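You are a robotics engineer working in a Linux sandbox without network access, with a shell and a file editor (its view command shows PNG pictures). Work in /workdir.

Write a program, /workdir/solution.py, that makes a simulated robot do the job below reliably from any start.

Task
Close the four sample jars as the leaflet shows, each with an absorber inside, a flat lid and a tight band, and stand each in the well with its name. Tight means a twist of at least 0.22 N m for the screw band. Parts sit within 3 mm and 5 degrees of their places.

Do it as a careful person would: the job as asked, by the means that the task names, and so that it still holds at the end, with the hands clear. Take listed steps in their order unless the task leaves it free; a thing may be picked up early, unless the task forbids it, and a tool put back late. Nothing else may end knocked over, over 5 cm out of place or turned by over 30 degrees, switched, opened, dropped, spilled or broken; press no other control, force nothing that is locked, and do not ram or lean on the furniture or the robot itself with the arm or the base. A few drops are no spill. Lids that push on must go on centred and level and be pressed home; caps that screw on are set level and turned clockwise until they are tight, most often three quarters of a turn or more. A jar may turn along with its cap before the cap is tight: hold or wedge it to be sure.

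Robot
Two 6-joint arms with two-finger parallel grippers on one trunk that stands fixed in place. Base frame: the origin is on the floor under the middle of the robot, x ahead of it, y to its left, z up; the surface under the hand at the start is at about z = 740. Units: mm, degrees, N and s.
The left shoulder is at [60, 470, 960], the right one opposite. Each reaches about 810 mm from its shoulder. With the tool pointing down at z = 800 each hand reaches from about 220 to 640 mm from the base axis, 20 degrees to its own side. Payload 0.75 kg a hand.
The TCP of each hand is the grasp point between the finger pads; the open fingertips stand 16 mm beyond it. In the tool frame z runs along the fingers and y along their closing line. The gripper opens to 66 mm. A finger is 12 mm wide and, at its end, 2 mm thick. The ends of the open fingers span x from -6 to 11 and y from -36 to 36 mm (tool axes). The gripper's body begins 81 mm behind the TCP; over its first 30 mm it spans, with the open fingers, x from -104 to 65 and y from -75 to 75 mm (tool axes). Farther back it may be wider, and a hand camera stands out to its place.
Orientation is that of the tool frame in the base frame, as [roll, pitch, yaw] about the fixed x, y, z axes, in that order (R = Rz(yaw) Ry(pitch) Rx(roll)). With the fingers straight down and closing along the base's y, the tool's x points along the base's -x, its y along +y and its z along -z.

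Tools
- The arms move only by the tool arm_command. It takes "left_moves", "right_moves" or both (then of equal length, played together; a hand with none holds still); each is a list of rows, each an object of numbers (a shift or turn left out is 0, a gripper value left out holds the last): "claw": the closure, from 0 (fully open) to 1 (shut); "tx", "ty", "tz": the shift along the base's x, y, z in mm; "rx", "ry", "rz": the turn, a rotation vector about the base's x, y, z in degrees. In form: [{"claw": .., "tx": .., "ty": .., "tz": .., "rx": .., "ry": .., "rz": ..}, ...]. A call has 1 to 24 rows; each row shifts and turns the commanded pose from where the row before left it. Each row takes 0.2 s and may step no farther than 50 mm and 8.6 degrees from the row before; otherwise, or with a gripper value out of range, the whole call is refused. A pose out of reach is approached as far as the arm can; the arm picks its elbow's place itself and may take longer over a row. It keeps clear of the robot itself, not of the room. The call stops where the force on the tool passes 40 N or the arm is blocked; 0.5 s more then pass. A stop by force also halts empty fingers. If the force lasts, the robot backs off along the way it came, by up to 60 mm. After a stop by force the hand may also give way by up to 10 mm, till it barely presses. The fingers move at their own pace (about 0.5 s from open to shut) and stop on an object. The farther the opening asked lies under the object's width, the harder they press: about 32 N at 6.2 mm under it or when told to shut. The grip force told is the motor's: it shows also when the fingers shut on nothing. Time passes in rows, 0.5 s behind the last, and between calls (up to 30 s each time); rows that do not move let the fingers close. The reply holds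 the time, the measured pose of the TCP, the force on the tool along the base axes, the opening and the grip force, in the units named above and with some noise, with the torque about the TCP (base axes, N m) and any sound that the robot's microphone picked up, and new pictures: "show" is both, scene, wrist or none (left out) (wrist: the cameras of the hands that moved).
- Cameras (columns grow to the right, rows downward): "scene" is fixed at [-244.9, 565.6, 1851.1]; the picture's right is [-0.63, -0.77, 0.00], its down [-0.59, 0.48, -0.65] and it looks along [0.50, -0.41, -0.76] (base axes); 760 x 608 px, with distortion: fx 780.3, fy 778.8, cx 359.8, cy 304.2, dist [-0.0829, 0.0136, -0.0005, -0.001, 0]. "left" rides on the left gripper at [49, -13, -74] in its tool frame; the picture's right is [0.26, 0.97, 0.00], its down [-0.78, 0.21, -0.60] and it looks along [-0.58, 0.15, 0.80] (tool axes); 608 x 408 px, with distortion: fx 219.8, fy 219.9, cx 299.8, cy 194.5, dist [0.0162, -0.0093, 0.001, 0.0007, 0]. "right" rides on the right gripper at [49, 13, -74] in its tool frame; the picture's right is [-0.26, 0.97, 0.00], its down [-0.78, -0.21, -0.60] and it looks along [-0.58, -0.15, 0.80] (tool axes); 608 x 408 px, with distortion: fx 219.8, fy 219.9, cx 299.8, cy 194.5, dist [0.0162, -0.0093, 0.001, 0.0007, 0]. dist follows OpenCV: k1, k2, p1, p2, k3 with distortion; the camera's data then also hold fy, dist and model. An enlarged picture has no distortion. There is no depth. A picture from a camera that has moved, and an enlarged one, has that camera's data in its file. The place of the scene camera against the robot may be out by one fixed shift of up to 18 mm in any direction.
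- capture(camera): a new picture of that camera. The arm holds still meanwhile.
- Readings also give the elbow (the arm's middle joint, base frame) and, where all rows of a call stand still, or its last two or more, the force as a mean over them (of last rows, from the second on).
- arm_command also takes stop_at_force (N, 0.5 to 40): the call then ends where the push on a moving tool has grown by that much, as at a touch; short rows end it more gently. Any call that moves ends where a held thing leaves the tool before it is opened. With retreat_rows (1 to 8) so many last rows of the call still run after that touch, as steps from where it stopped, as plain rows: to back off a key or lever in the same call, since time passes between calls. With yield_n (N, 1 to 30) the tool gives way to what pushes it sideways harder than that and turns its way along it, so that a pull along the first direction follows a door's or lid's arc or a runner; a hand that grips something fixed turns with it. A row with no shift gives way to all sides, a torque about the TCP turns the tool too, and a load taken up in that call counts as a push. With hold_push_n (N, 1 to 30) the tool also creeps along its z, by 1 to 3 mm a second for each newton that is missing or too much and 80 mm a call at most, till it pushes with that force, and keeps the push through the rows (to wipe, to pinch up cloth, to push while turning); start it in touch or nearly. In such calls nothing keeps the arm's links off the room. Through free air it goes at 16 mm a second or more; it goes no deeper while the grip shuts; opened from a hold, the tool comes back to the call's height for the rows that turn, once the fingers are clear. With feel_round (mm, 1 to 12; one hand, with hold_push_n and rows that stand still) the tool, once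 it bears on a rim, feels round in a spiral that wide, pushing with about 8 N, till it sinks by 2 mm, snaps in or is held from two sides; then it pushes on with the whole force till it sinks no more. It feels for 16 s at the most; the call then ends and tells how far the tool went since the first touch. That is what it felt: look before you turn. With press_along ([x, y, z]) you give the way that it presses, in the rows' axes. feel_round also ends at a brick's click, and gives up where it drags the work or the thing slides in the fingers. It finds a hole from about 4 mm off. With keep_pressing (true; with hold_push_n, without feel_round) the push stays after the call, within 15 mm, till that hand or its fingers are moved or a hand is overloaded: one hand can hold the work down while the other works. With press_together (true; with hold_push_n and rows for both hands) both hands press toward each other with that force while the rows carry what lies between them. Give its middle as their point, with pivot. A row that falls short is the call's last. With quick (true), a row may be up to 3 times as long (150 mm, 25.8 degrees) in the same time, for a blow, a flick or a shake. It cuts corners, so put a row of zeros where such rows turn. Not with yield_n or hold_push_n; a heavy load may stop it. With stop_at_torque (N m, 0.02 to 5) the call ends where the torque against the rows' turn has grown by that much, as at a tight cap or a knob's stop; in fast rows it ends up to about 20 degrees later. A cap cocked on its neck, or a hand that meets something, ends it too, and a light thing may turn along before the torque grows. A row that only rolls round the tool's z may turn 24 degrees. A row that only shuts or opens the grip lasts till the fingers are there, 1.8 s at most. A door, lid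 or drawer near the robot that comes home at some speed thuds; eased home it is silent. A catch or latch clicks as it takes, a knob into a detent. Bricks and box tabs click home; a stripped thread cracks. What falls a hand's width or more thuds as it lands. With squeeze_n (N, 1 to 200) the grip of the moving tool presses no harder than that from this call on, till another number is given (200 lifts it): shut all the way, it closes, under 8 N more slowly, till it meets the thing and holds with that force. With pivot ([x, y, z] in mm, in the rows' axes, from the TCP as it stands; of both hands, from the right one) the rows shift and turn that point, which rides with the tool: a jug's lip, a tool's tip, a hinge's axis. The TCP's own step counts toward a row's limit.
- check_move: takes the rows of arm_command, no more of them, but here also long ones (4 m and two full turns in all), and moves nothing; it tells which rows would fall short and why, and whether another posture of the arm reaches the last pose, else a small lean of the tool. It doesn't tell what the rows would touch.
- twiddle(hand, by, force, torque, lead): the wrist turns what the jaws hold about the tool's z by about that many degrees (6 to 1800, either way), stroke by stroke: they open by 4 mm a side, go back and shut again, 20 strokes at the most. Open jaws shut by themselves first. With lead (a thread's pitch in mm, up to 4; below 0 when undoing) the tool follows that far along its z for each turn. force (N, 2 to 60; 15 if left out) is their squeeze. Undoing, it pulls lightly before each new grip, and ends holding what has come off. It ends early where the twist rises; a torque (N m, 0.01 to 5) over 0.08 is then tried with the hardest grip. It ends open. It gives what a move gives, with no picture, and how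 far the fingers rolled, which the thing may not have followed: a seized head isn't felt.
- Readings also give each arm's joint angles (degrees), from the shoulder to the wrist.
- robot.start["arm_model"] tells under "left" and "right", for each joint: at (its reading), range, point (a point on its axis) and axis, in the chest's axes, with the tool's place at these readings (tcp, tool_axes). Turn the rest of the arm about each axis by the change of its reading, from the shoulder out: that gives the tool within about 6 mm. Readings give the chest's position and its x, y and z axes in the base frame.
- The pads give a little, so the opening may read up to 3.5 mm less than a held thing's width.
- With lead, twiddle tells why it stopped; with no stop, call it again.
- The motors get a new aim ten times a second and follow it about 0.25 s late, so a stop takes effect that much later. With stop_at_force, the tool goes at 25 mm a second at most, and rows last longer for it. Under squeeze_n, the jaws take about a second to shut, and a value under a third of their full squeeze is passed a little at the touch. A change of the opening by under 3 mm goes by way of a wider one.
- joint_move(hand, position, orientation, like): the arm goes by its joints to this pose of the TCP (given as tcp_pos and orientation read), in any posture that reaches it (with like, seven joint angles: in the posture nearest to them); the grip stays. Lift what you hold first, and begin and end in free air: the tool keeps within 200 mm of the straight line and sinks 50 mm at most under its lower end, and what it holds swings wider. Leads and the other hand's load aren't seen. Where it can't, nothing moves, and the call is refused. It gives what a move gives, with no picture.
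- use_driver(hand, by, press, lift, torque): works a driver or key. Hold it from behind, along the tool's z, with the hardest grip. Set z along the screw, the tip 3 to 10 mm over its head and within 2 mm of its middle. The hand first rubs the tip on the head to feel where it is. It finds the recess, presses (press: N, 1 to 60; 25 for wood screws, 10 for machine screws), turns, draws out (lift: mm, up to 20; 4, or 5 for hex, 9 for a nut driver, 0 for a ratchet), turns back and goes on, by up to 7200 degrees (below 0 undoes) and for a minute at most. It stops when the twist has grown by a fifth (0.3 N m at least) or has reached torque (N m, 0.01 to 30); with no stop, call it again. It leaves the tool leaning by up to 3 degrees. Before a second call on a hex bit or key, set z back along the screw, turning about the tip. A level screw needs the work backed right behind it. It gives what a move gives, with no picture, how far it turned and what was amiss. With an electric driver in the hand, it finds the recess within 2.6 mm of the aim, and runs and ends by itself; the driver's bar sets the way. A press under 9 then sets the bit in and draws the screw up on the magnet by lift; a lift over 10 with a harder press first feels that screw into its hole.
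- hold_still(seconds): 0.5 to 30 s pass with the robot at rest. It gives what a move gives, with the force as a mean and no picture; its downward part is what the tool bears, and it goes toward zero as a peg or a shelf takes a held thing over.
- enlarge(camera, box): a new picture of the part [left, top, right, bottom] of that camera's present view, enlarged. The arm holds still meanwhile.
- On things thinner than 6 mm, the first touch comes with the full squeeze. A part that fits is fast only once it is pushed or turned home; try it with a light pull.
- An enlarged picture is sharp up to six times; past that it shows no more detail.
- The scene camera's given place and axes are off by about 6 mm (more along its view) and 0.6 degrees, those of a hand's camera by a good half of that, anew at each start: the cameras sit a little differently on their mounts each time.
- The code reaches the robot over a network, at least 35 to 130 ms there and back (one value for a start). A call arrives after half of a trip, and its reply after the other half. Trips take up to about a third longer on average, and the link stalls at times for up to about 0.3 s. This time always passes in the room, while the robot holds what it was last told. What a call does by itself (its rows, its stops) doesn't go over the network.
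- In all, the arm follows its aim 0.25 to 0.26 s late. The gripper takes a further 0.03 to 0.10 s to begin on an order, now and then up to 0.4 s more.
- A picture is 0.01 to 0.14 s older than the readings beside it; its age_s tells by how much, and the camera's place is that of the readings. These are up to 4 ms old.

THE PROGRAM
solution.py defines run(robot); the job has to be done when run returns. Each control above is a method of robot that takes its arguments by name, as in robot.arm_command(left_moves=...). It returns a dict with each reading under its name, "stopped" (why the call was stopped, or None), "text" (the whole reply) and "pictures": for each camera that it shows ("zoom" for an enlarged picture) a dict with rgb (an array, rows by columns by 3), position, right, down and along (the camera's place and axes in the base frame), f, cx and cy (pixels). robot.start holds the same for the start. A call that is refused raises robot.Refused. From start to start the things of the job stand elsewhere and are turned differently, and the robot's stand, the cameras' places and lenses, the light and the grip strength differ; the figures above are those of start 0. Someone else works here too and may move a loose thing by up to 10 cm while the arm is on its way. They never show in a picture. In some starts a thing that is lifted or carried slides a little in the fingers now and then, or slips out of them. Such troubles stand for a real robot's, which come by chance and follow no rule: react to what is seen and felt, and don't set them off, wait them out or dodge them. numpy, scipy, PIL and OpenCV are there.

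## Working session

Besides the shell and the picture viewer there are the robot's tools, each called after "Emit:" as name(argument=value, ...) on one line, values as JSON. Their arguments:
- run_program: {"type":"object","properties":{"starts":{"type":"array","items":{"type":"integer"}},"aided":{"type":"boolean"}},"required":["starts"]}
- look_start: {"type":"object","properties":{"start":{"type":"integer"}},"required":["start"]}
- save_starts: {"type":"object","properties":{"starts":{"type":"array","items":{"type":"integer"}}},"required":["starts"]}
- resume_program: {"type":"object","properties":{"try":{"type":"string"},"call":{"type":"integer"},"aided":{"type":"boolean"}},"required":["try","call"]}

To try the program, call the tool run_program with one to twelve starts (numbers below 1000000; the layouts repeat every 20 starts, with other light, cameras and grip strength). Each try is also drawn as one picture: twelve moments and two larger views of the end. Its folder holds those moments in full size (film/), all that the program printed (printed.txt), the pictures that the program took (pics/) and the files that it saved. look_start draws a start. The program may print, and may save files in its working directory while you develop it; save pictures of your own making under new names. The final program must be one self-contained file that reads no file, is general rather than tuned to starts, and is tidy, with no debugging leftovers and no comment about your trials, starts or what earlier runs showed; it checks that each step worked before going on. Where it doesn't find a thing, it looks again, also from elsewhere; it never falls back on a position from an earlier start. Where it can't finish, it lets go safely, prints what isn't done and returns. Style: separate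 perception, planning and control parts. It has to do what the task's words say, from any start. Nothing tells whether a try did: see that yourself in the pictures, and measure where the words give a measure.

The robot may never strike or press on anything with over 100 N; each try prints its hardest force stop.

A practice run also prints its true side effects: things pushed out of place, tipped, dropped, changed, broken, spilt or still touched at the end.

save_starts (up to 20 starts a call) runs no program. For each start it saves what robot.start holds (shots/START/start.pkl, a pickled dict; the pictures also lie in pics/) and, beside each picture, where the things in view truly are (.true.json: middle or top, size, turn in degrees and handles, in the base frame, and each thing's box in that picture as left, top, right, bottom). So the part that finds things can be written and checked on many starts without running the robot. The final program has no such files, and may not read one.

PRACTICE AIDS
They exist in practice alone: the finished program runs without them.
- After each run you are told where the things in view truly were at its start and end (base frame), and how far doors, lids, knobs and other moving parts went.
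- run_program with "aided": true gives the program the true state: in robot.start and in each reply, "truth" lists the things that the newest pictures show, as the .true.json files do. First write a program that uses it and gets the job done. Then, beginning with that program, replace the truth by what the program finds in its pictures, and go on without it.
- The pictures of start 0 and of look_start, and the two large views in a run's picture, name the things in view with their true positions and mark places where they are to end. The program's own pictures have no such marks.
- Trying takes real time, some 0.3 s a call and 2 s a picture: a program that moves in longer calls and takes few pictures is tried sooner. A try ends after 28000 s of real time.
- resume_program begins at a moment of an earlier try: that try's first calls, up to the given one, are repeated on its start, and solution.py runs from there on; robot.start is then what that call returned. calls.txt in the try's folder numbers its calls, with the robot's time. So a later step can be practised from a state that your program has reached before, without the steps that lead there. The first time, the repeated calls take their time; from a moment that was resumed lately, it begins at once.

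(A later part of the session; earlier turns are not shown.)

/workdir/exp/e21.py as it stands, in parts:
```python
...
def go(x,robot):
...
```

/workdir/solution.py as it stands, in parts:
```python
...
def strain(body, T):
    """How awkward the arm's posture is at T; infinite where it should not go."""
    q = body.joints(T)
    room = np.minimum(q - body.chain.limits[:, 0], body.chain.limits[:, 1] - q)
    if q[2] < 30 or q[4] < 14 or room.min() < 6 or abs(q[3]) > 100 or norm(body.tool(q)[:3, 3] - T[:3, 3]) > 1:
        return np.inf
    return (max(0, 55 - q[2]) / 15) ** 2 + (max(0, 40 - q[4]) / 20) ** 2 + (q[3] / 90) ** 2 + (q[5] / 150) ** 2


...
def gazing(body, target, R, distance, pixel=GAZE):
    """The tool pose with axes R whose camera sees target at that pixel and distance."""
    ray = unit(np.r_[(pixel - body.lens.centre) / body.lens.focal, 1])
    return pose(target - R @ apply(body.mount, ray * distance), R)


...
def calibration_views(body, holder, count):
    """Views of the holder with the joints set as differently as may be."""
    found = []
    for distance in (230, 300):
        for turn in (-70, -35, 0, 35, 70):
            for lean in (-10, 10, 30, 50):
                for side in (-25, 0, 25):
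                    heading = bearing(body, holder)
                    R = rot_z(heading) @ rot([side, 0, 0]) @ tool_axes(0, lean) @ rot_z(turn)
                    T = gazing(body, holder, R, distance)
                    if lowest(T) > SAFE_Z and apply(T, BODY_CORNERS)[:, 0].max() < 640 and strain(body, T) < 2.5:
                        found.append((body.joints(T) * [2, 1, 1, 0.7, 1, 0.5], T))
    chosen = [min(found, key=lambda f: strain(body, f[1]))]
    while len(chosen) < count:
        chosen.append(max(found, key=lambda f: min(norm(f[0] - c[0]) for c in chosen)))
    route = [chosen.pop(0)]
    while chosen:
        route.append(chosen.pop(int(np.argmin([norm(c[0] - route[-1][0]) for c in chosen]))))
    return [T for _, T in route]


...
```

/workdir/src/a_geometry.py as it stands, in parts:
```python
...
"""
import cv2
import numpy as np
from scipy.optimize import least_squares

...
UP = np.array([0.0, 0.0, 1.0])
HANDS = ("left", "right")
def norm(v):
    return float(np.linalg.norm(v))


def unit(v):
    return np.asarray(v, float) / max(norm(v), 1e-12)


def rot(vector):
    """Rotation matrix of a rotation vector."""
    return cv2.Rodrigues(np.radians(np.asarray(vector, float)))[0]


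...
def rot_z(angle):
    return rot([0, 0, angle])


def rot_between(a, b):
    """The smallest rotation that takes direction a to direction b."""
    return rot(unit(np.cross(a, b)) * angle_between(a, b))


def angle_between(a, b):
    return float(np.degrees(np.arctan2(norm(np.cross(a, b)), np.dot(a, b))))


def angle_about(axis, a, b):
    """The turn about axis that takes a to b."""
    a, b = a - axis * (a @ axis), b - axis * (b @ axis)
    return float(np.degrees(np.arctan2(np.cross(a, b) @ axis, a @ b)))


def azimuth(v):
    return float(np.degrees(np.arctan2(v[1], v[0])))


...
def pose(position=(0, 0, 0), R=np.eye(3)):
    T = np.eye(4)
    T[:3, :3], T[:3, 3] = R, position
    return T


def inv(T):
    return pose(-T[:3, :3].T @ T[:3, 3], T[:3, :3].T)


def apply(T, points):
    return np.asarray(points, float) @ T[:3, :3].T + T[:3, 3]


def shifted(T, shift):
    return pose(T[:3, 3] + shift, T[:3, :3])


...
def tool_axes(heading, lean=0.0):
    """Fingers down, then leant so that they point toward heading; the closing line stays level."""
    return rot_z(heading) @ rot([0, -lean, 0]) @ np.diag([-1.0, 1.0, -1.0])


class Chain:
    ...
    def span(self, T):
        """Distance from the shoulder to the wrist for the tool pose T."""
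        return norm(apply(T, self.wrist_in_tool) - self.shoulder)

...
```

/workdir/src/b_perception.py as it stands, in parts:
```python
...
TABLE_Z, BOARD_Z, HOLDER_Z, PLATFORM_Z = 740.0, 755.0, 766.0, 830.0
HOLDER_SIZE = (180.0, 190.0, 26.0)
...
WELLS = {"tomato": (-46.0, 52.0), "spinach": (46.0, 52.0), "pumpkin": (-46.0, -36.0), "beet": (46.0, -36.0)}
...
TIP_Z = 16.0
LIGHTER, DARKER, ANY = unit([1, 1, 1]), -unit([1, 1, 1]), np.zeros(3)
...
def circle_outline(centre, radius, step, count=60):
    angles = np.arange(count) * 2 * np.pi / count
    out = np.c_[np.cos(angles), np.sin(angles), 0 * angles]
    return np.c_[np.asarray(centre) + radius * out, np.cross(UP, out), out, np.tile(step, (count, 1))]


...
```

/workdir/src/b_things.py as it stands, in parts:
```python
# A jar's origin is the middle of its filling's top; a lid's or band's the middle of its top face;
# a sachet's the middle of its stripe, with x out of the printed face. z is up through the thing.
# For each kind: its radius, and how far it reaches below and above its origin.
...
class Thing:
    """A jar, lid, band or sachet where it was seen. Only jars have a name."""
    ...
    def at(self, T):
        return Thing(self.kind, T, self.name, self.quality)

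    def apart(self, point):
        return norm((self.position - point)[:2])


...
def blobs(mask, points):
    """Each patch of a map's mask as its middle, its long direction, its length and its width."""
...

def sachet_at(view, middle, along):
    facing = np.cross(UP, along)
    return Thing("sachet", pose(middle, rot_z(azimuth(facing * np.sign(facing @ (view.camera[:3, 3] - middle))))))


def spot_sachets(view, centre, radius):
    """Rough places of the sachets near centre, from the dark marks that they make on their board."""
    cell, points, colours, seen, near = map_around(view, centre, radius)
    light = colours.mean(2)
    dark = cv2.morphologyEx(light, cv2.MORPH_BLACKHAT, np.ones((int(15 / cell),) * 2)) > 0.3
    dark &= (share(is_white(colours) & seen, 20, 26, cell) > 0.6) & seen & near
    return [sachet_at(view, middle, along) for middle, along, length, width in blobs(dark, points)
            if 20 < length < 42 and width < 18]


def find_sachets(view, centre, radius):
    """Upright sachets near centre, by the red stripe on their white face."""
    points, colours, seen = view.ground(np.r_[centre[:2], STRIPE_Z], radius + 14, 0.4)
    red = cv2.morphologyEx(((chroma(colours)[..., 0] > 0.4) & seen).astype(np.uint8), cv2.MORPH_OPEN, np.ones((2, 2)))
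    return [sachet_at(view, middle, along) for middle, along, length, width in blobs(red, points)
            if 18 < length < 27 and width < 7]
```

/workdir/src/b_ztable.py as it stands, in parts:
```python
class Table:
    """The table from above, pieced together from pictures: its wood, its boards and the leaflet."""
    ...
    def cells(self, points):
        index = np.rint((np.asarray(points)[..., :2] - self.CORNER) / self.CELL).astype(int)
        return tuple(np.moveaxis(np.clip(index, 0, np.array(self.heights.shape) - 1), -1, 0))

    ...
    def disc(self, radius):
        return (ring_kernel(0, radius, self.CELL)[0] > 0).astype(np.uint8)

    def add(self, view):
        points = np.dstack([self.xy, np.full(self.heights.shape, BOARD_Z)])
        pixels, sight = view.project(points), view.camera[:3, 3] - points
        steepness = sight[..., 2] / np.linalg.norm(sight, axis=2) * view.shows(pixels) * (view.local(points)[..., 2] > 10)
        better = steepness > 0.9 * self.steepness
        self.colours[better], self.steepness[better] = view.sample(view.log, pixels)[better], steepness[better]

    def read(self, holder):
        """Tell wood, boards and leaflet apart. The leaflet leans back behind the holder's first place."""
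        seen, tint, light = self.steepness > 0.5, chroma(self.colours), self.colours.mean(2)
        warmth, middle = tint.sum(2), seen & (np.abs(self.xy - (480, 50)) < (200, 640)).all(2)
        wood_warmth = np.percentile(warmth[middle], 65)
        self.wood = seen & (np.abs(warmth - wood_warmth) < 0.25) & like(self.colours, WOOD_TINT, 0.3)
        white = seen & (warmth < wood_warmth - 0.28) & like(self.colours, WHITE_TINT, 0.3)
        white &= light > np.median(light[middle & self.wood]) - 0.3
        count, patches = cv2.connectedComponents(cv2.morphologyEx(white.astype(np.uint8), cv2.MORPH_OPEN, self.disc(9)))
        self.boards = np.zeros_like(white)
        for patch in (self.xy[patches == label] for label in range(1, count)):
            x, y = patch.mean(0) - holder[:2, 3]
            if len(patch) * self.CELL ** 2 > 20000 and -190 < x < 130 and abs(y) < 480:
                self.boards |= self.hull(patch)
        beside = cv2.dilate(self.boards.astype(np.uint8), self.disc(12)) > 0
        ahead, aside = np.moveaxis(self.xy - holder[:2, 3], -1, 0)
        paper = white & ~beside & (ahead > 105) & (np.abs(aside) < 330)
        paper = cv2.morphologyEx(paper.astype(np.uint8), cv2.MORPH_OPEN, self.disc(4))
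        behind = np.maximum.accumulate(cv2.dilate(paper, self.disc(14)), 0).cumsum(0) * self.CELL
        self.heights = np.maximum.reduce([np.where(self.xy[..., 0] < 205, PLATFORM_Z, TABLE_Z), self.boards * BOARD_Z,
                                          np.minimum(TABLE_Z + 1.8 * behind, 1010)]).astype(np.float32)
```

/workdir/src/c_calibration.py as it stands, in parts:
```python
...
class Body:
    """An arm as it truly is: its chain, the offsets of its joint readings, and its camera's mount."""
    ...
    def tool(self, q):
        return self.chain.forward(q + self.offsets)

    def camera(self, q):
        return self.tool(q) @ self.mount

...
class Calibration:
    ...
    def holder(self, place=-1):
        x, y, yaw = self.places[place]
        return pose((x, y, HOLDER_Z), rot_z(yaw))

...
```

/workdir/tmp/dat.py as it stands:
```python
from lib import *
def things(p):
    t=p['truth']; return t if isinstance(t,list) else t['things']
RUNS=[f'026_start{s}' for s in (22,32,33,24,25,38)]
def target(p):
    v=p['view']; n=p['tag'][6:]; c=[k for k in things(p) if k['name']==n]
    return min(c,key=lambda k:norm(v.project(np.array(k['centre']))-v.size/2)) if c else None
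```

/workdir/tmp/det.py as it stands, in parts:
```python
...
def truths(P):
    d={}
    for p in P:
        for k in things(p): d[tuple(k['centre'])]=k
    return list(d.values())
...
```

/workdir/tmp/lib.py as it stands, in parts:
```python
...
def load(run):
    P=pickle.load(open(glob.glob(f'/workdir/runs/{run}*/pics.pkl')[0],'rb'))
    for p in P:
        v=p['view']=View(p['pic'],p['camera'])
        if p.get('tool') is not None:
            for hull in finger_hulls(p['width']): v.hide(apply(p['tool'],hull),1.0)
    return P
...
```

View /workdir/tmp/a.png

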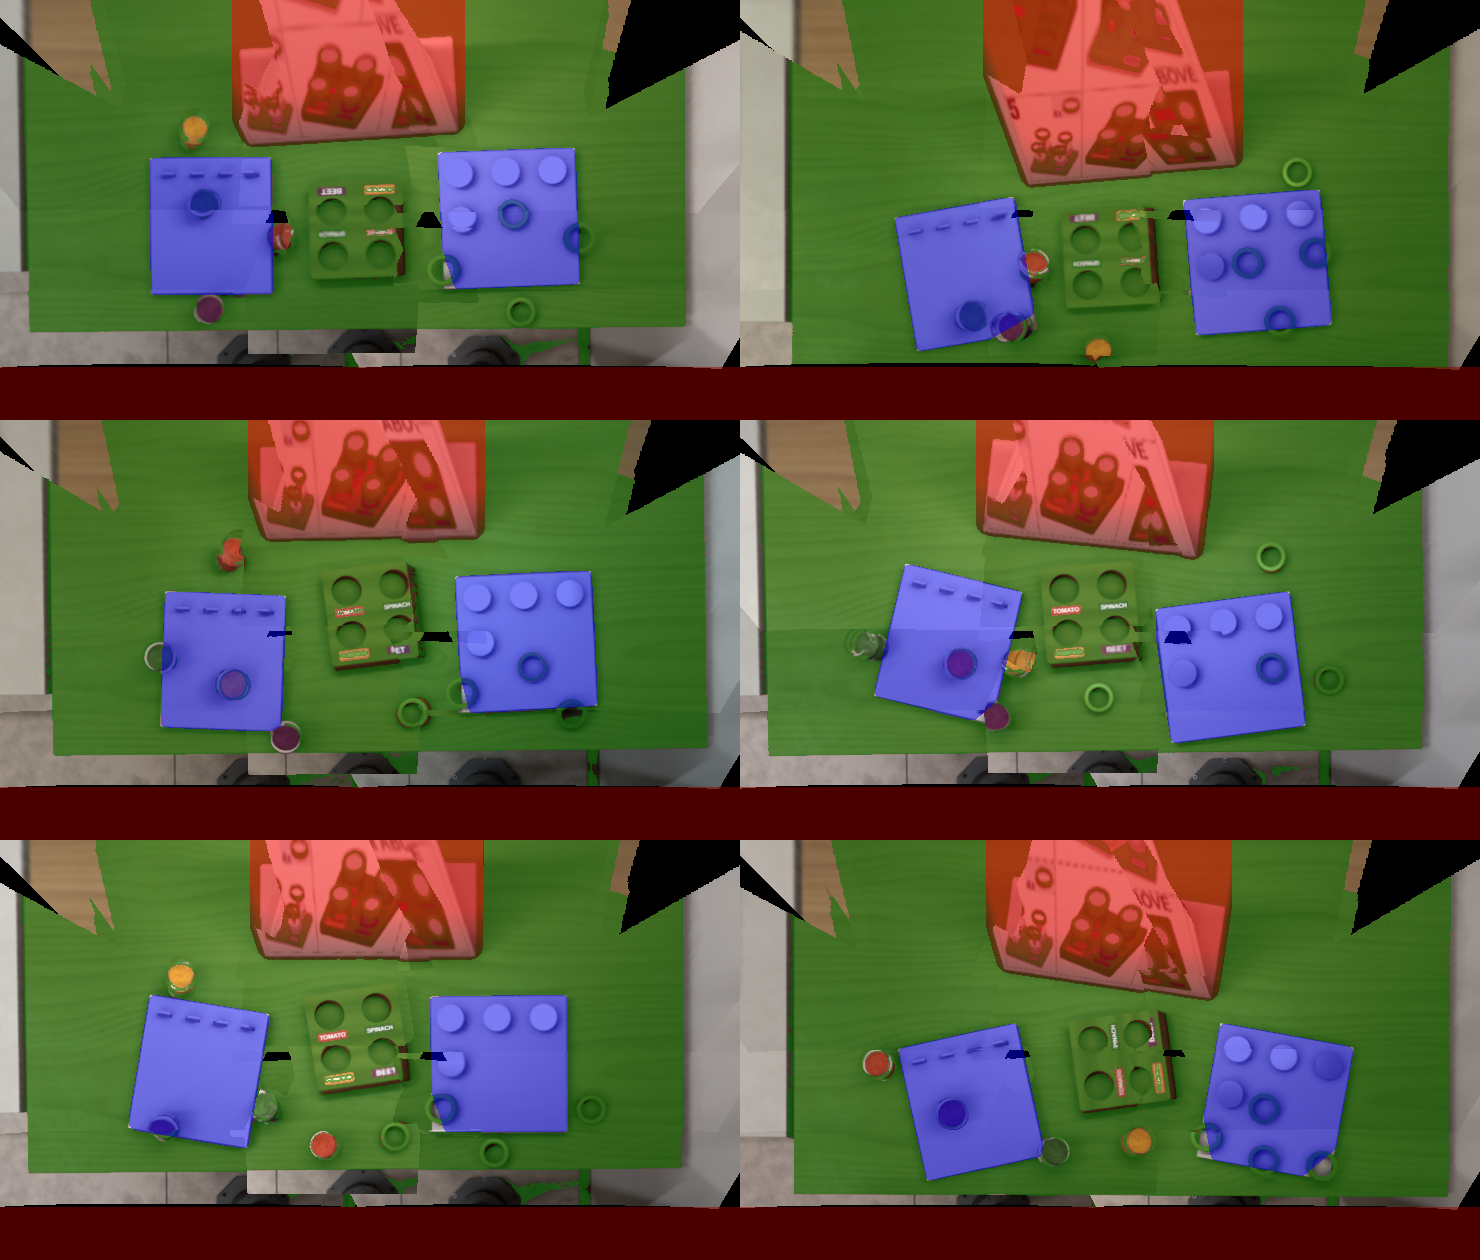

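```bash
cd /workdir; python - <<'E'
p='src/b_ztable.py'; s=open(p).read()
s=s.replace("self.boards |= self.hull(patch)","self.boards |= self.hull(cv2.boxPoints(cv2.minAreaRect(patch.astype(np.float32))))")
open(p,'w').write(s)
p='src/a_geometry.py'; s=open(p).read()
s=s.replace('''import cv2
import numpy as np
''','''import math
from collections import namedtuple

import cv2
import numpy as np
''')
s=s.replace('''    return float(np.linalg.norm(v))
''','''    return math.hypot(*v)
''')
s=s.replace('''def rot(vector):''','''def cross(a, b):
    return np.array([a[1] * b[2] - a[2] * b[1], a[2] * b[0] - a[0] * b[2], a[0] * b[1] - a[1] * b[0]])


def rot(vector):''')
s=s.replace("unit(np.cross(a, b))","unit(cross(a, b))")
s=s.replace("float(np.degrees(np.arctan2(norm(np.cross(a, b)), np.dot(a, b))))","math.degrees(math.atan2(norm(cross(a, b)), np.dot(a, b)))")
s=s.replace("float(np.degrees(np.arctan2(np.cross(a, b) @ axis, a @ b)))","math.degrees(math.atan2(cross(a, b) @ axis, a @ b))")
s=s.replace("float(np.degrees(np.arctan2(v[1], v[0])))","math.degrees(math.atan2(v[1], v[0]))")
open(p,'w').write(s)
p='src/b_things.py'; s=open(p).read()
s=s.replace('''        return norm((self.position - point)[:2])
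''','''        return norm(self.position[:2] - point[:2])

    def hull(self):
        """Points round its foot and its top."""
        return apply(self.pose, [[x * self.radius, y * self.radius, z] for z in (-self.below, self.above)
                                 for x, y in circle_outline((0, 0, 0), 1.0, ANY, 12)[:, :2]])
''')
s=s.replace('''def sachet_at(view, middle, along):
    facing = np.cross(UP, along)
    return Thing("sachet", pose(middle, rot_z(azimuth(facing * np.sign(facing @ (view.camera[:3, 3] - middle))))))
''','''def sachet_at(middle, along, behind=0.0):
    """An upright sachet, so many mm behind a line; its printed face is to the robot."""
    facing = cross(UP, along) * np.sign(along[1])
    return Thing("sachet", pose(middle - behind * facing, rot_z(azimuth(facing))), quality=0.8)
''')
s=s.replace('''[sachet_at(view, middle, along) for middle, along, length, width in blobs(dark''','''[sachet_at(middle, along) for middle, along, length, width in blobs(dark''')
s=s.replace('''[sachet_at(view, middle, along) for middle, along, length, width in blobs(red''','''[sachet_at(middle, along, 3.0) for middle, along, length, width in blobs(red''')
s=s.replace("a sachet's the middle of its stripe, with x","a sachet's lies behind the middle of its stripe, with x")
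open(p,'w').write(s)
E
cat > src/d_planning.py <<'E'


# ======================================================================== planning

GAZE = (300.0, 100.0)  # the middle of what a hand's camera sees clear of the fingers
OPEN, PAD_X = 66.0, 3.5
TRANSIT_Z = 838.0  # above everything that stands on the table, bar the leaflet

# How each kind is held: the opening before, the squeeze, the height on the thing that meets which
# depth of the tool, the openings that show a good hold, and the leans against its axis to choose from.
Grip = namedtuple("Grip", "opening squeeze height depth widths leans")
GRIPS = {"jar": Grip(OPEN, 200, 2.7, 9.0, (51.0, 58.5), range(-32, 33, 8)),
         "sachet": Grip(40.0, 10, 1.0, 11.0, (20.0, 29.0), range(20, 36, 5)),
         "lid": Grip(OPEN, 15, -1.0, 12.5, (47.0, 54.0), range(-8, 41, 6)),
         "band": Grip(OPEN, 25, -4.0, 12.0, (55.0, 60.5), range(-8, 41, 6))}
# A sachet is let go on a slant, so that it falls flat; this is its pose about the point that is aimed.
SLANT = pose(R=rot([0, 35, 0])) @ pose([0, 0, 8])


def hand_points(opening):
    """Points on the outside of the fingers and of the gripper's body, in the tool frame."""
    sections = [(16, -4, 10.5, 2.5), (8, -5.5, 12, 6), (-5, -9.5, 14, 11), (-20, -14, 17, 18), (-40, -20, 23, 45)]
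    fingers = [[x, side * (opening / 2 + y), z] for z, front, back, thickness in sections
               for x in np.linspace(front, back, 3) for y in np.linspace(0, thickness, 3) for side in (-1, 1)]
    return np.array(fingers + [[x, y, -81] for x in np.linspace(-104, 65, 7) for y in np.linspace(-75, 75, 7)])


OPEN_HAND = hand_points(OPEN)


def well(holder, name):
    return apply(holder, [*WELLS[name], 0])


def holder_corners(holder, margin=0.0):
    return apply(holder, [[x * (HOLDER_SIZE[0] / 2 + margin), y * (HOLDER_SIZE[1] / 2 + margin), 0]
                          for x in (-1, 1) for y in (-1, 1)])


class Relief:
    """The height of whatever stands on each spot of the table."""

    def __init__(self, table, holder, things):
        self.table, self.heights = table, table.heights.copy()
        solids = [(thing.hull(), thing.top) for thing in things]
        for corners, top in solids + ([] if holder is None else [(holder_corners(holder), HOLDER_Z)]):
            under = table.hull(corners)
            self.heights[under] = np.maximum(self.heights[under], top)
        self.close, self.wide = (cv2.dilate(self.heights, table.disc(margin)) for margin in (2.1, 8.1))

    def room(self, points, heights=None):
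        """How far the lowest of these points is above what lies under or beside it."""
        return (points[:, 2] - (self.wide if heights is None else heights)[self.table.cells(points)]).min()

    def crowding(self, points):
        """A cost for coming near things; infinite for running into them."""
        room = self.room(points, self.close)
        return np.inf if room < -2 else max(0, 2 - room) + min(max(0, -self.room(points)), 10) / 6


def strain(body, T):
    """How awkward the arm's posture is at T; infinite where it should not go."""
    if body.chain.span(T) > 596:
        return np.inf
    q = body.joints(T)
    room = np.minimum(q - body.chain.limits[:, 0], body.chain.limits[:, 1] - q)
    if q[4] < 14 or room.min() < 6 or abs(q[3]) > 100:
        return np.inf
    return (max(0, 55 - q[2]) / 15) ** 2 + (max(0, 40 - q[4]) / 20) ** 2 + (q[3] / 90) ** 2 + (q[5] / 150) ** 2


def cheapest(options):
    """The first of least cost among (cost, choice) pairs."""
    return min(options, key=lambda option: option[0], default=(np.inf, None))


def bearing(body, point):
    return azimuth(point - body.chain.shoulder)


def drawn_in(body, T, span=592.0):
    """T, moved toward the shoulder if its wrist would be farther from it than span."""
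    wrist = apply(T, body.chain.wrist_in_tool) - body.chain.shoulder
    excess = norm(wrist[:2]) - math.sqrt(max(span ** 2 - wrist[2] ** 2, 300.0 ** 2))
    return shifted(T, -max(excess, 0) * np.r_[unit(wrist[:2]), 0])


def plan_route(body, relief, start, goal, solid):
    """Poses over start and goal, and any between, that take the tool's solid points clear of all."""
    def raised(T, floor):
        lift = floor - apply(T, solid)[:, 2].min()
        return drawn_in(body, shifted(T, lift * UP)) if lift > 0 else T

    def shortfall(route):
        joints = [body.joints(T) for T in route]
        points = np.vstack([apply(body.tool(a + f * (b - a)), solid) for a, b in zip(joints, joints[1:])
                            for f in np.linspace(0.1, 0.9, 7)])
        return max(0, TRANSIT_Z - 6 - points[:, 2].min(), 8 - relief.room(points))

    options = []
    for floor in TRANSIT_Z + np.array([0, 20, 45]):
        first, last = raised(start, floor), raised(goal, floor)
        hub = raised(drawn_in(body, body.tool((body.joints(first) + body.joints(last)) / 2), 460.0), floor + 20)
        for route in ([first, last], [first, hub, last]):
            options.append((shortfall(route), route))
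            if options[-1][0] == 0:
                return route
    return cheapest(options)[1]


def gazing(body, target, R, distance, pixel=GAZE):
    """The tool pose with axes R whose camera sees target at that pixel and distance."""
    ray = unit(np.r_[(pixel - body.lens.centre) / body.lens.focal, 1])
    return pose(target - R @ apply(body.mount, ray * distance), R)


def plan_view(body, relief, target, distance, lean, heading):
    """A tool pose for a clear look at target, as near this lean and heading as the arm likes."""
    options = []
    for turn in range(-90, 91, 30):
        for more in range(-24, 41, 8):
            T = gazing(body, target, tool_axes(heading + turn, lean + more), distance)
            sight = target + np.outer([45, 60, 75, 90], unit(apply(T, body.mount[:3, 3]) - target))
            if relief.room(apply(T, OPEN_HAND)) > 10:
                options.append(((more / 10) ** 2 + (turn / 70) ** 2 + 4 * (relief.room(sight) < 0) + strain(body, T), T))
    return cheapest(options)


def calibration_views(body, holder, count):
    """Views of the holder with the joints set as differently as may be."""
    found = []
    for distance in (230, 300):
        for turn in (-70, -35, 0, 35, 70):
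            for lean in (-10, 10, 30, 50):
                for side in (-25, 0, 25):
                    R = rot_z(bearing(body, holder)) @ rot([side, 0, 0]) @ tool_axes(0, lean) @ rot_z(turn)
                    T = gazing(body, holder, R, distance)
                    points = apply(T, OPEN_HAND)
                    if points[:, 2].min() > 870 and points[:, 0].max() < holder[0] + 160 and strain(body, T) < 2.5:
                        found.append((body.joints(T) * [2, 1, 1, 0.7, 1, 0.5], T))
    chosen = [min(found, key=lambda f: strain(body, f[1]))]
    while len(chosen) < count:
        chosen.append(max(found, key=lambda f: min(norm(f[0] - c[0]) for c in chosen)))
    route = [chosen.pop(0)]
    while chosen:
        route.append(chosen.pop(int(np.argmin([norm(c[0] - route[-1][0]) for c in chosen]))))
    return [T for _, T in route]


def grasp_pose(thing, heading, lean):
    grip, R = GRIPS[thing.kind], thing.pose[:3, :3] @ tool_axes(heading, lean)
    return pose(apply(thing.pose, [0, 0, grip.height]) - R @ [PAD_X, 0, grip.depth], R)


def hover_height(thing):
    """How far a grasp must be drawn back for the fingertips to be well clear of the thing."""
    return 18.0 + thing.above - GRIPS[thing.kind].height


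def carried_frame(held):
    """The frame, in the tool's, that is to be level over the goal when a held thing is let go."""
    return held.pose @ inv(SLANT) if held.kind == "sachet" else held.pose


def plan_release(body, relief, held, goal):
    """The best tool pose in which to let a held thing go at goal."""
    hand, options = hand_points(GRIPS[held.kind].opening), []
    for spin in range(0, 360, 15):
        T = pose(goal, rot_z(spin)) @ inv(carried_frame(held))
        cost = strain(body, T) if body.chain.span(shifted(T, 25 * UP)) < 596 else np.inf
        if np.isfinite(cost):
            options.append((cost + relief.crowding(apply(T, hand)), T))
    return cheapest(options)


def plan_grasp(body, relief, thing, goal):
    """The best grasp of a thing from which it can be let go at goal."""
    grip, hand, options = GRIPS[thing.kind], hand_points(GRIPS[thing.kind].opening), []
    back = hover_height(thing) * thing.axis
    for lean in grip.leans:
        held = thing.at(inv(grasp_pose(thing, 180, lean)) @ thing.pose)
        later = plan_release(body, relief, held, goal)[0] + (0 if thing.kind == "sachet" else (lean / 30) ** 2)
        for heading in ([180] if thing.kind == "sachet" else range(0, 360, 15)) if np.isfinite(later) else []:
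            T = grasp_pose(thing, heading, lean)
            points = apply(T, hand)
            cost = relief.crowding(np.vstack([points, points + back / 2, points + back]))
            if np.isfinite(cost) and body.chain.span(shifted(T, back)) < 596:
                options.append((later + cost + strain(body, T) + (T[2, 1] / 0.3) ** 2, T))
    return cheapest(options)


def corridor(table, holder, place, margin):
    """The cells that the holder sweeps on its way to place."""
    return table.hull(np.vstack([holder_corners(holder, margin), holder_corners(place, margin)]))


def in_the_way(table, holder, place, things):
    """The things that the holder would meet, or that would be hard to grasp beside it afterwards."""
    swept = corridor(table, holder, place, 0.0) | corridor(table, shifted(holder, 0.3 * (place - holder)[:3, 3]), place, 16.0)
    return [thing for thing in things if thing.kind != "sachet" and swept[table.cells(thing.hull())].any()]


def reach_cost(bodies, holder):
    """How hard it is for the left hand to stand upright over each well, and the right to lean over it."""
    left, right = (max(norm((well(holder, name) - bodies[hand].chain.shoulder)[:2]) for name in WELLS) for hand in HANDS)
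    return np.inf if left > 582 or right > 715 else (max(0, left - 550) / 14) ** 2 + (max(0, right - 675) / 18) ** 2


def plan_working_place(bodies, table, holder, things):
    """Where the holder should stand for both hands to reach its wells."""
    options = [(reach_cost(bodies, holder), holder)]
    for x in range(340, 451, 10):
        for y in range(20, 131, 10):
            place = pose((x, y, HOLDER_Z), holder[:3, :3])
            cost = reach_cost(bodies, place) + 1 + norm((place - holder)[:2, 3]) / 100 + (max(0, 385 - x) / 20) ** 2
            if cost < cheapest(options)[0]:
                cost += 0.03 * (corridor(table, holder, place, 7.0) & table.boards).sum()
                options.append((cost + 0.4 * len(in_the_way(table, holder, place, things)), place))
    return cheapest(options)[1]


def plan_drag(body, relief, holder, shift):
    """A grasp of the wood between two wells by which to draw the holder along."""
    hand, options = hand_points(52.0), []
    for pair in (("tomato", "spinach"), ("pumpkin", "beet"), ("tomato", "pumpkin"), ("spinach", "beet")):
        a, b = (well(holder, name) for name in pair)
        middle = (a + b) / 2 - 2 * UP
        askew = angle_between(middle - holder[:3, 3], shift)
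        for heading in azimuth(a - b) + np.array([-90, 90]):
            for lean in range(0, 31, 10):
                R = tool_axes(heading, lean)
                T = pose(middle - R @ [PAD_X, 0, 9], R)
                cost = sum(strain(body, shifted(T, way)) for way in (30 * UP, shift)) / 2
                cost += sum(relief.crowding(apply(shifted(T, f * shift), hand)) for f in (0, 0.5, 1))
                options.append((cost + (askew / 60) ** 2 + (lean / 30) ** 2, T))
    return cheapest(options)


def plan_push(body, relief, holder, home):
    """Where to set both open fingertips against a side of the holder, and how to move them, to bring it nearer home."""
    way, options = (home - holder)[:3, 3] * [1, 1, 0], []
    for axis in (0, 1):
        inward = holder[:3, axis] * np.sign(holder[:3, axis] @ way)
        along = rot_z(np.clip(angle_about(UP, inward, way), -18, 18)) @ inward
        shift = along * min(along @ way, 80.0)
        touch = holder[:3, 3] - along * (HOLDER_SIZE[axis] / 2 + 4.5) / (along @ inward) - 9 * UP
        for lean in range(0, 31, 5):
            R = tool_axes(azimuth(inward), lean)
            T = pose(touch - 10 * inward - R @ [0, 0, TIP_Z], R)
            end = shifted(T, 10 * inward + shift)
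            cost = strain(body, T) + strain(body, end) + relief.crowding(apply(T, OPEN_HAND)) + ((lean - 12) / 12) ** 2
            options.append((cost + norm(way - shift) / 5, (T, end)))
    return cheapest(options)


def plan_parking(body, relief, thing, barred):
    """A free, flat spot in easy reach, as the point where the thing's origin will be."""
    table, options = relief.table, []
    highest = cv2.dilate(relief.heights, np.ones((51, 51)))
    for surface, z in ((table.wood, TABLE_Z), (table.boards, BOARD_Z)):
        flat = cv2.blur(surface.astype(np.float32), (39, 39)) > 0.97
        free = flat & (highest <= z + 0.1) & (cv2.dilate(barred.astype(np.uint8), np.ones((45, 45))) == 0)
        for x, y in table.xy[::8, ::8][free[::8, ::8]]:
            reach = norm((x, y) - body.chain.shoulder[:2])
            if 300 < reach < 540:
                spot = np.array([x, y, z + thing.below])
                options.append((thing.apart(spot) / 200 + ((reach - 450) / 80) ** 2, spot))
    return cheapest(options)
E
cd tmp; cat > p1.py <<'E'
from det import *
import io
for r in RUNS:
    P=load(r); S=[p for p in P if p['tag']=='survey']; errs,H=pickle.load(open(glob.glob(f'/workdir/runs/{r}/cal.pkl')[0],'rb')); t=Table()
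    for p in S: t.add(p['view'])
    t.read(H); st=pickle.load(open(f'/workdir/shots/{int(r[-2:])%20}/start.pkl','rb')); B={h:Body(st,h) for h in HANDS}
    TH=[]
    for p in S:
        v=p['view']; c=v.camera[:3,3]+[40,0,0]
        for f,z in ((find_jars,781),(find_lids,768),(find_bands,762),(spot_sachets,760)):
            for u in f(v,np.r_[c[:2],z],300):
                m=[k for k in truths(S) if k['name'].endswith(u.kind) and u.apart(top(k))<25]
                if not m: continue
                old=[o for o in TH if o.kind==u.kind and o.apart(u.position)<25]
                if old and old[0].quality>u.quality: continue
                if u.kind=='sachet': u=u.at(shifted(u.pose,8*UP))
                TH=[o for o in TH if o not in old]+[u]
    t0=time.time(); W=plan_working_place(B,t,H,TH); way=in_the_way(t,H,W,TH)
    print(r,H[:2,3],W[:2,3],round(reach_cost(B,W),1),(corridor(t,H,W,7)&t.boards).sum(),[(w.kind,w.position.round()) for w in way],round(time.time()-t0,1))
    for w in way:
        h='left' if w.kind=='jar' else 'right'; rel=Relief(t,H,[o for o in TH if o is not w]); c,spot=plan_parking(B[h],rel,w,corridor(t,H,W,16)); c2,T=plan_grasp(B[h],rel,w,spot); print('  park',w.kind,spot,round(c,1),round(c2,1))
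        TH=[o for o in TH if o is not w]+[w.at(pose(spot))]
    c,T=plan_drag(B['left'],Relief(t,None,TH),H,(W-H)[:3,3]); print('  drag',round(c,1),T[:3,3],T[:3,2])
    placed=[]
    for kind,h,z in (('jar','left',784.3),('sachet','left',806),('lid','right',816),('band','right',825)):
        out=[]; t0=time.time()
        for name in sorted(WELLS,key=lambda n:-norm(well(W,n)-B[h].chain.shoulder)):
            g=np.r_[well(W,name)[:2],z]; opts=[]
            for u in [o for o in TH if o.kind==kind and o.name in(None,name)]:
                c,T=plan_grasp(B[h],Relief(t,W,[o for o in TH+placed if o is not u and o.apart(g)>12]),u,g); opts.append((c,(u,T)))
            c,ch=cheapest(opts)
            if ch is None or not np.isfinite(c): out.append(('NONE',len(opts))); continue
            u,T=ch; out.append((float(round(c,1)),round(angle_between(-T[:3,2],u.axis)),round(u.tilt),[float(round(o[0],1)) for o in opts])); TH.remove(u)
            if kind=='jar': placed.append(u.at(pose(g)))
        print('  ',kind,out,round(time.time()-t0,1))
    c,pp=plan_push(B['left'],Relief(t,W,placed),W,H); print('  push',round(c,1),pp and (pp[0][:3,3],pp[0][:3,2],pp[1][:3,3]))
E
time python p1.py
```

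```text
026_start22 [476.31  67.75] [370.  70.] 1.2 0 [] 0.1
  drag 0.1 [427.84  66.12 773.  ] [ 0.  0. -1.]
   jar [(0.3, 16, 0, [0.3]), (0.4, 8, 23, [0.4]), (0.1, 8, 0, [0.1]), (0.3, 16, 25, [0.3])] 1.1
   sachet [(1.1, 20, 0, [1.2, 1.1, 1.1, 1.2]), (1.1, 20, 0, [1.3, 1.1, 1.2]), (1.2, 20, 0, [1.2, 1.2]), (1.3, 20, 0, [1.3])] 0.4
   lid [(1.7, 34, 0, [2.0, 1.9, 1.7, 1.9]), (0.6, 22, 0, [0.8, 0.6, 0.7]), (0.3, 16, 0, [0.3, 0.3]), (0.0, 4, 0, [0.0])] 1.0
   band [(2.1, 34, 0, [2.9, 2.6, 5.0, 2.1]), (1.5, 22, 0, [1.5, 1.8, 3.0]), (1.8, 16, 25, [1.8, 2.2]), (2.2, 16, 17, [2.2])] 0.7
  push 5.8 (array([257.6 ,  71.67, 772.76]), array([ 0.17,  0.01, -0.98]), array([347.58,  70.32, 772.76]))
026_start32 [421.61  39.91] [370.  80.] 0.9 0 [('jar', array([403., 184., 779.]))] 0.0
  park jar [404.  244.  789.3] 0.5 0.2
  drag 0.5 [411.27  81.9  773.  ] [ 0.  0. -1.]
   jar [('NONE', 0), (0.0, 0, 0, [0.0]), (0.0, 0, 0, [0.0]), (0.1, 0, 26, [0.1])] 0.7
   sachet [(1.3, 20, 0, [1.3, 1.7, 2.1, 2.2]), (1.7, 20, 0, [1.7, 2.1, 2.3]), (2.1, 20, 0, [2.1, 2.2]), (2.3, 20, 0, [2.3])] 0.6
   lid [(2.3, 34, 0, [2.3, 2.3, 2.4, inf]), (1.2, 22, 0, [1.2, 1.2, 5.3]), (0.6, 16, 0, [0.6, 3.9]), (2.1, 4, 0, [2.1])] 0.9
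   band [(2.5, 34, 0, [2.7, 3.8, 2.5]), (1.6, 22, 0, [1.6, 1.8]), (0.7, 16, 0, [0.7]), ('NONE', 0)] 0.4
  push 5.7 (array([256.1 , 106.07, 772.76]), array([ 0.17,  0.01, -0.98]), array([324.24,  91.23, 772.76]))
026_start33 [546.73  35.2 ] [360.  80.] 1.5 0 [('jar', array([305., 196., 781.])), ('band', array([354., -46., 753.]))] 0.0
  park jar [516.  532.  774.3] 2.0 0.2
  park band [ 404. -236.  769.] 1.2 0.0
  drag 1.6 [511.24  30.54 773.65] [ 0.34  0.04 -0.94]
   jar [(0.0, 0, 0, [0.0]), (0.0, 0, 0, [0.0]), (0.0, 0, 21, [0.0]), (0.3, 0, 28, [0.3])] 1.0
   sachet [(1.1, 20, 0, [1.5, 1.1, 1.2, 1.3]), (1.2, 20, 0, [1.5, 1.2, 1.4]), (1.4, 20, 0, [1.5, 1.4]), (1.5, 20, 0, [1.5])] 0.5
   lid [(2.2, 34, 0, [2.5, 2.4, 2.3, 2.2]), (0.8, 22, 0, [1.0, 0.9, 0.8]), (0.4, 16, 0, [0.5, 0.4]), (0.0, 4, 0, [0.0])] 1.0
   band [(2.6, 34, 0, [inf, 2.6, 2.7]), (1.3, 22, 0, [inf, 1.3]), (2.9, 16, 20, [2.9]), ('NONE', 0)] 0.5
  push 24.0 (array([247.22,  97.8 , 773.  ]), array([ 0.,  0., -1.]), array([335.79,  84.5 , 773.  ]))
026_start24 [548.24  79.72] [360.  80.] 1.5 0 [('band', array([385.,  61., 752.]))] 0.0
  park band [ 340. -124.  769.] 1.0 0.7
  drag 0.5 [514.24  76.87 773.47] [ 0.17  0.01 -0.98]
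   jar [('NONE', 0), (0.1, 0, 26, [0.1]), (0.0, 0, 0, [0.0]), ('NONE', 0)] 0.5
   sachet [(1.1, 20, 0, [1.1, 1.1, 1.1, 1.1]), (1.1, 20, 0, [1.1, 1.1, 1.2]), (1.1, 20, 0, [1.1, 1.2]), (1.2, 20, 0, [1.2])] 0.4
   lid [(2.3, 34, 0, [inf, 2.4, 2.3, inf]), (1.0, 22, 0, [inf, 1.0, 5.1]), (4.0, 16, 0, [4.3, 4.0]), (2.3, 4, 0, [2.3])] 0.6
   band [(2.6, 34, 0, [2.6, 3.4, 2.6]), (1.3, 22, 0, [1.4, 1.3]), (0.7, 16, 0, [0.7]), ('NONE', 0)] 0.4
  push 22.4 (array([248.78,  79.2 , 772.94]), array([ 0.09,  0.01, -1.  ]), array([338.75,  79.91, 772.94]))
026_start25 [539.98  66.38] [360.  80.] 1.5 0 [('jar', array([326., 129., 776.])), ('band', array([346., -12., 752.]))] 0.1
  park jar [468.  308.  789.3] 1.2 0.0
  park band [ 404. -140.  769.] 0.8 0.0
  drag 0.8 [506.26  61.23 773.47] [ 0.17  0.03 -0.98]
   jar [(0.0, 0, 0, [0.0]), (0.0, 0, 0, [0.0]), (0.0, 0, 0, [0.0]), (0.1, 8, 25, [0.1])] 1.1
   sachet [(1.2, 20, 0, [1.2, 1.2, 1.2, 1.2]), (1.2, 20, 0, [1.3, 1.2, 1.3]), (1.3, 20, 0, [1.3, 1.3]), (1.3, 20, 0, [1.3])] 0.5
   lid [(2.1, 34, 0, [inf, 2.4, 2.3, 2.1]), (0.7, 22, 0, [5.7, 0.8, 0.7]), (0.5, 16, 0, [4.2, 0.5]), (2.2, 4, 0, [2.2])] 0.7
   band [(2.6, 34, 0, [inf, 3.1, 2.6]), (1.5, 22, 0, [inf, 1.5]), (4.7, 16, 19, [4.7]), ('NONE', 0)] 0.3
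  push 21.7 (array([248.29,  86.2 , 773.  ]), array([ 0.,  0., -1.]), array([337.94,  81.67, 773.  ]))
026_start38 [495.76  16.4 ] [370.  70.] 1.4 1 [('jar', array([313., 146., 781.])), ('jar', array([334., -11., 782.]))] 0.1
  park jar [436.  244.  789.3] 0.8 0.0
  park jar [356.  244.  789.3] 2.2 0.1
  drag 0.7 [450.96  18.23 773.47] [ 0.17  0.02 -0.98]
   jar [(0.0, 0, 0, [0.0]), (0.0, 0, 0, [0.0]), (0.0, 0, 0, [0.0]), (0.5, 16, 27, [0.5])] 1.5
   sachet [(1.2, 20, 0, [1.3, 1.7, 1.9, 1.2]), (1.3, 20, 0, [1.3, 1.7, 2.0]), (1.7, 20, 0, [1.7, 2.0]), (2.0, 20, 0, [2.0])] 0.8
   lid [(2.3, 34, 0, [2.5, 2.4, 2.3, 2.5]), (1.0, 22, 0, [1.1, 1.0, 1.1]), (0.7, 16, 0, [0.7, 0.8]), (0.0, 4, 0, [0.0])] 1.7
   band [(2.6, 34, 0, [2.9, 3.9, 2.6]), (1.5, 22, 0, [1.5, 1.8]), (1.5, 16, 0, [1.5]), ('NONE', 0)] 0.4
  push 12.9 (array([259.51,  85.59, 772.76]), array([ 0.17,  0.02, -0.98]), array([348.18,  73.  , 772.76]))
real	1m34.080s
user	1m33.752s
sys	0m0.868s
```

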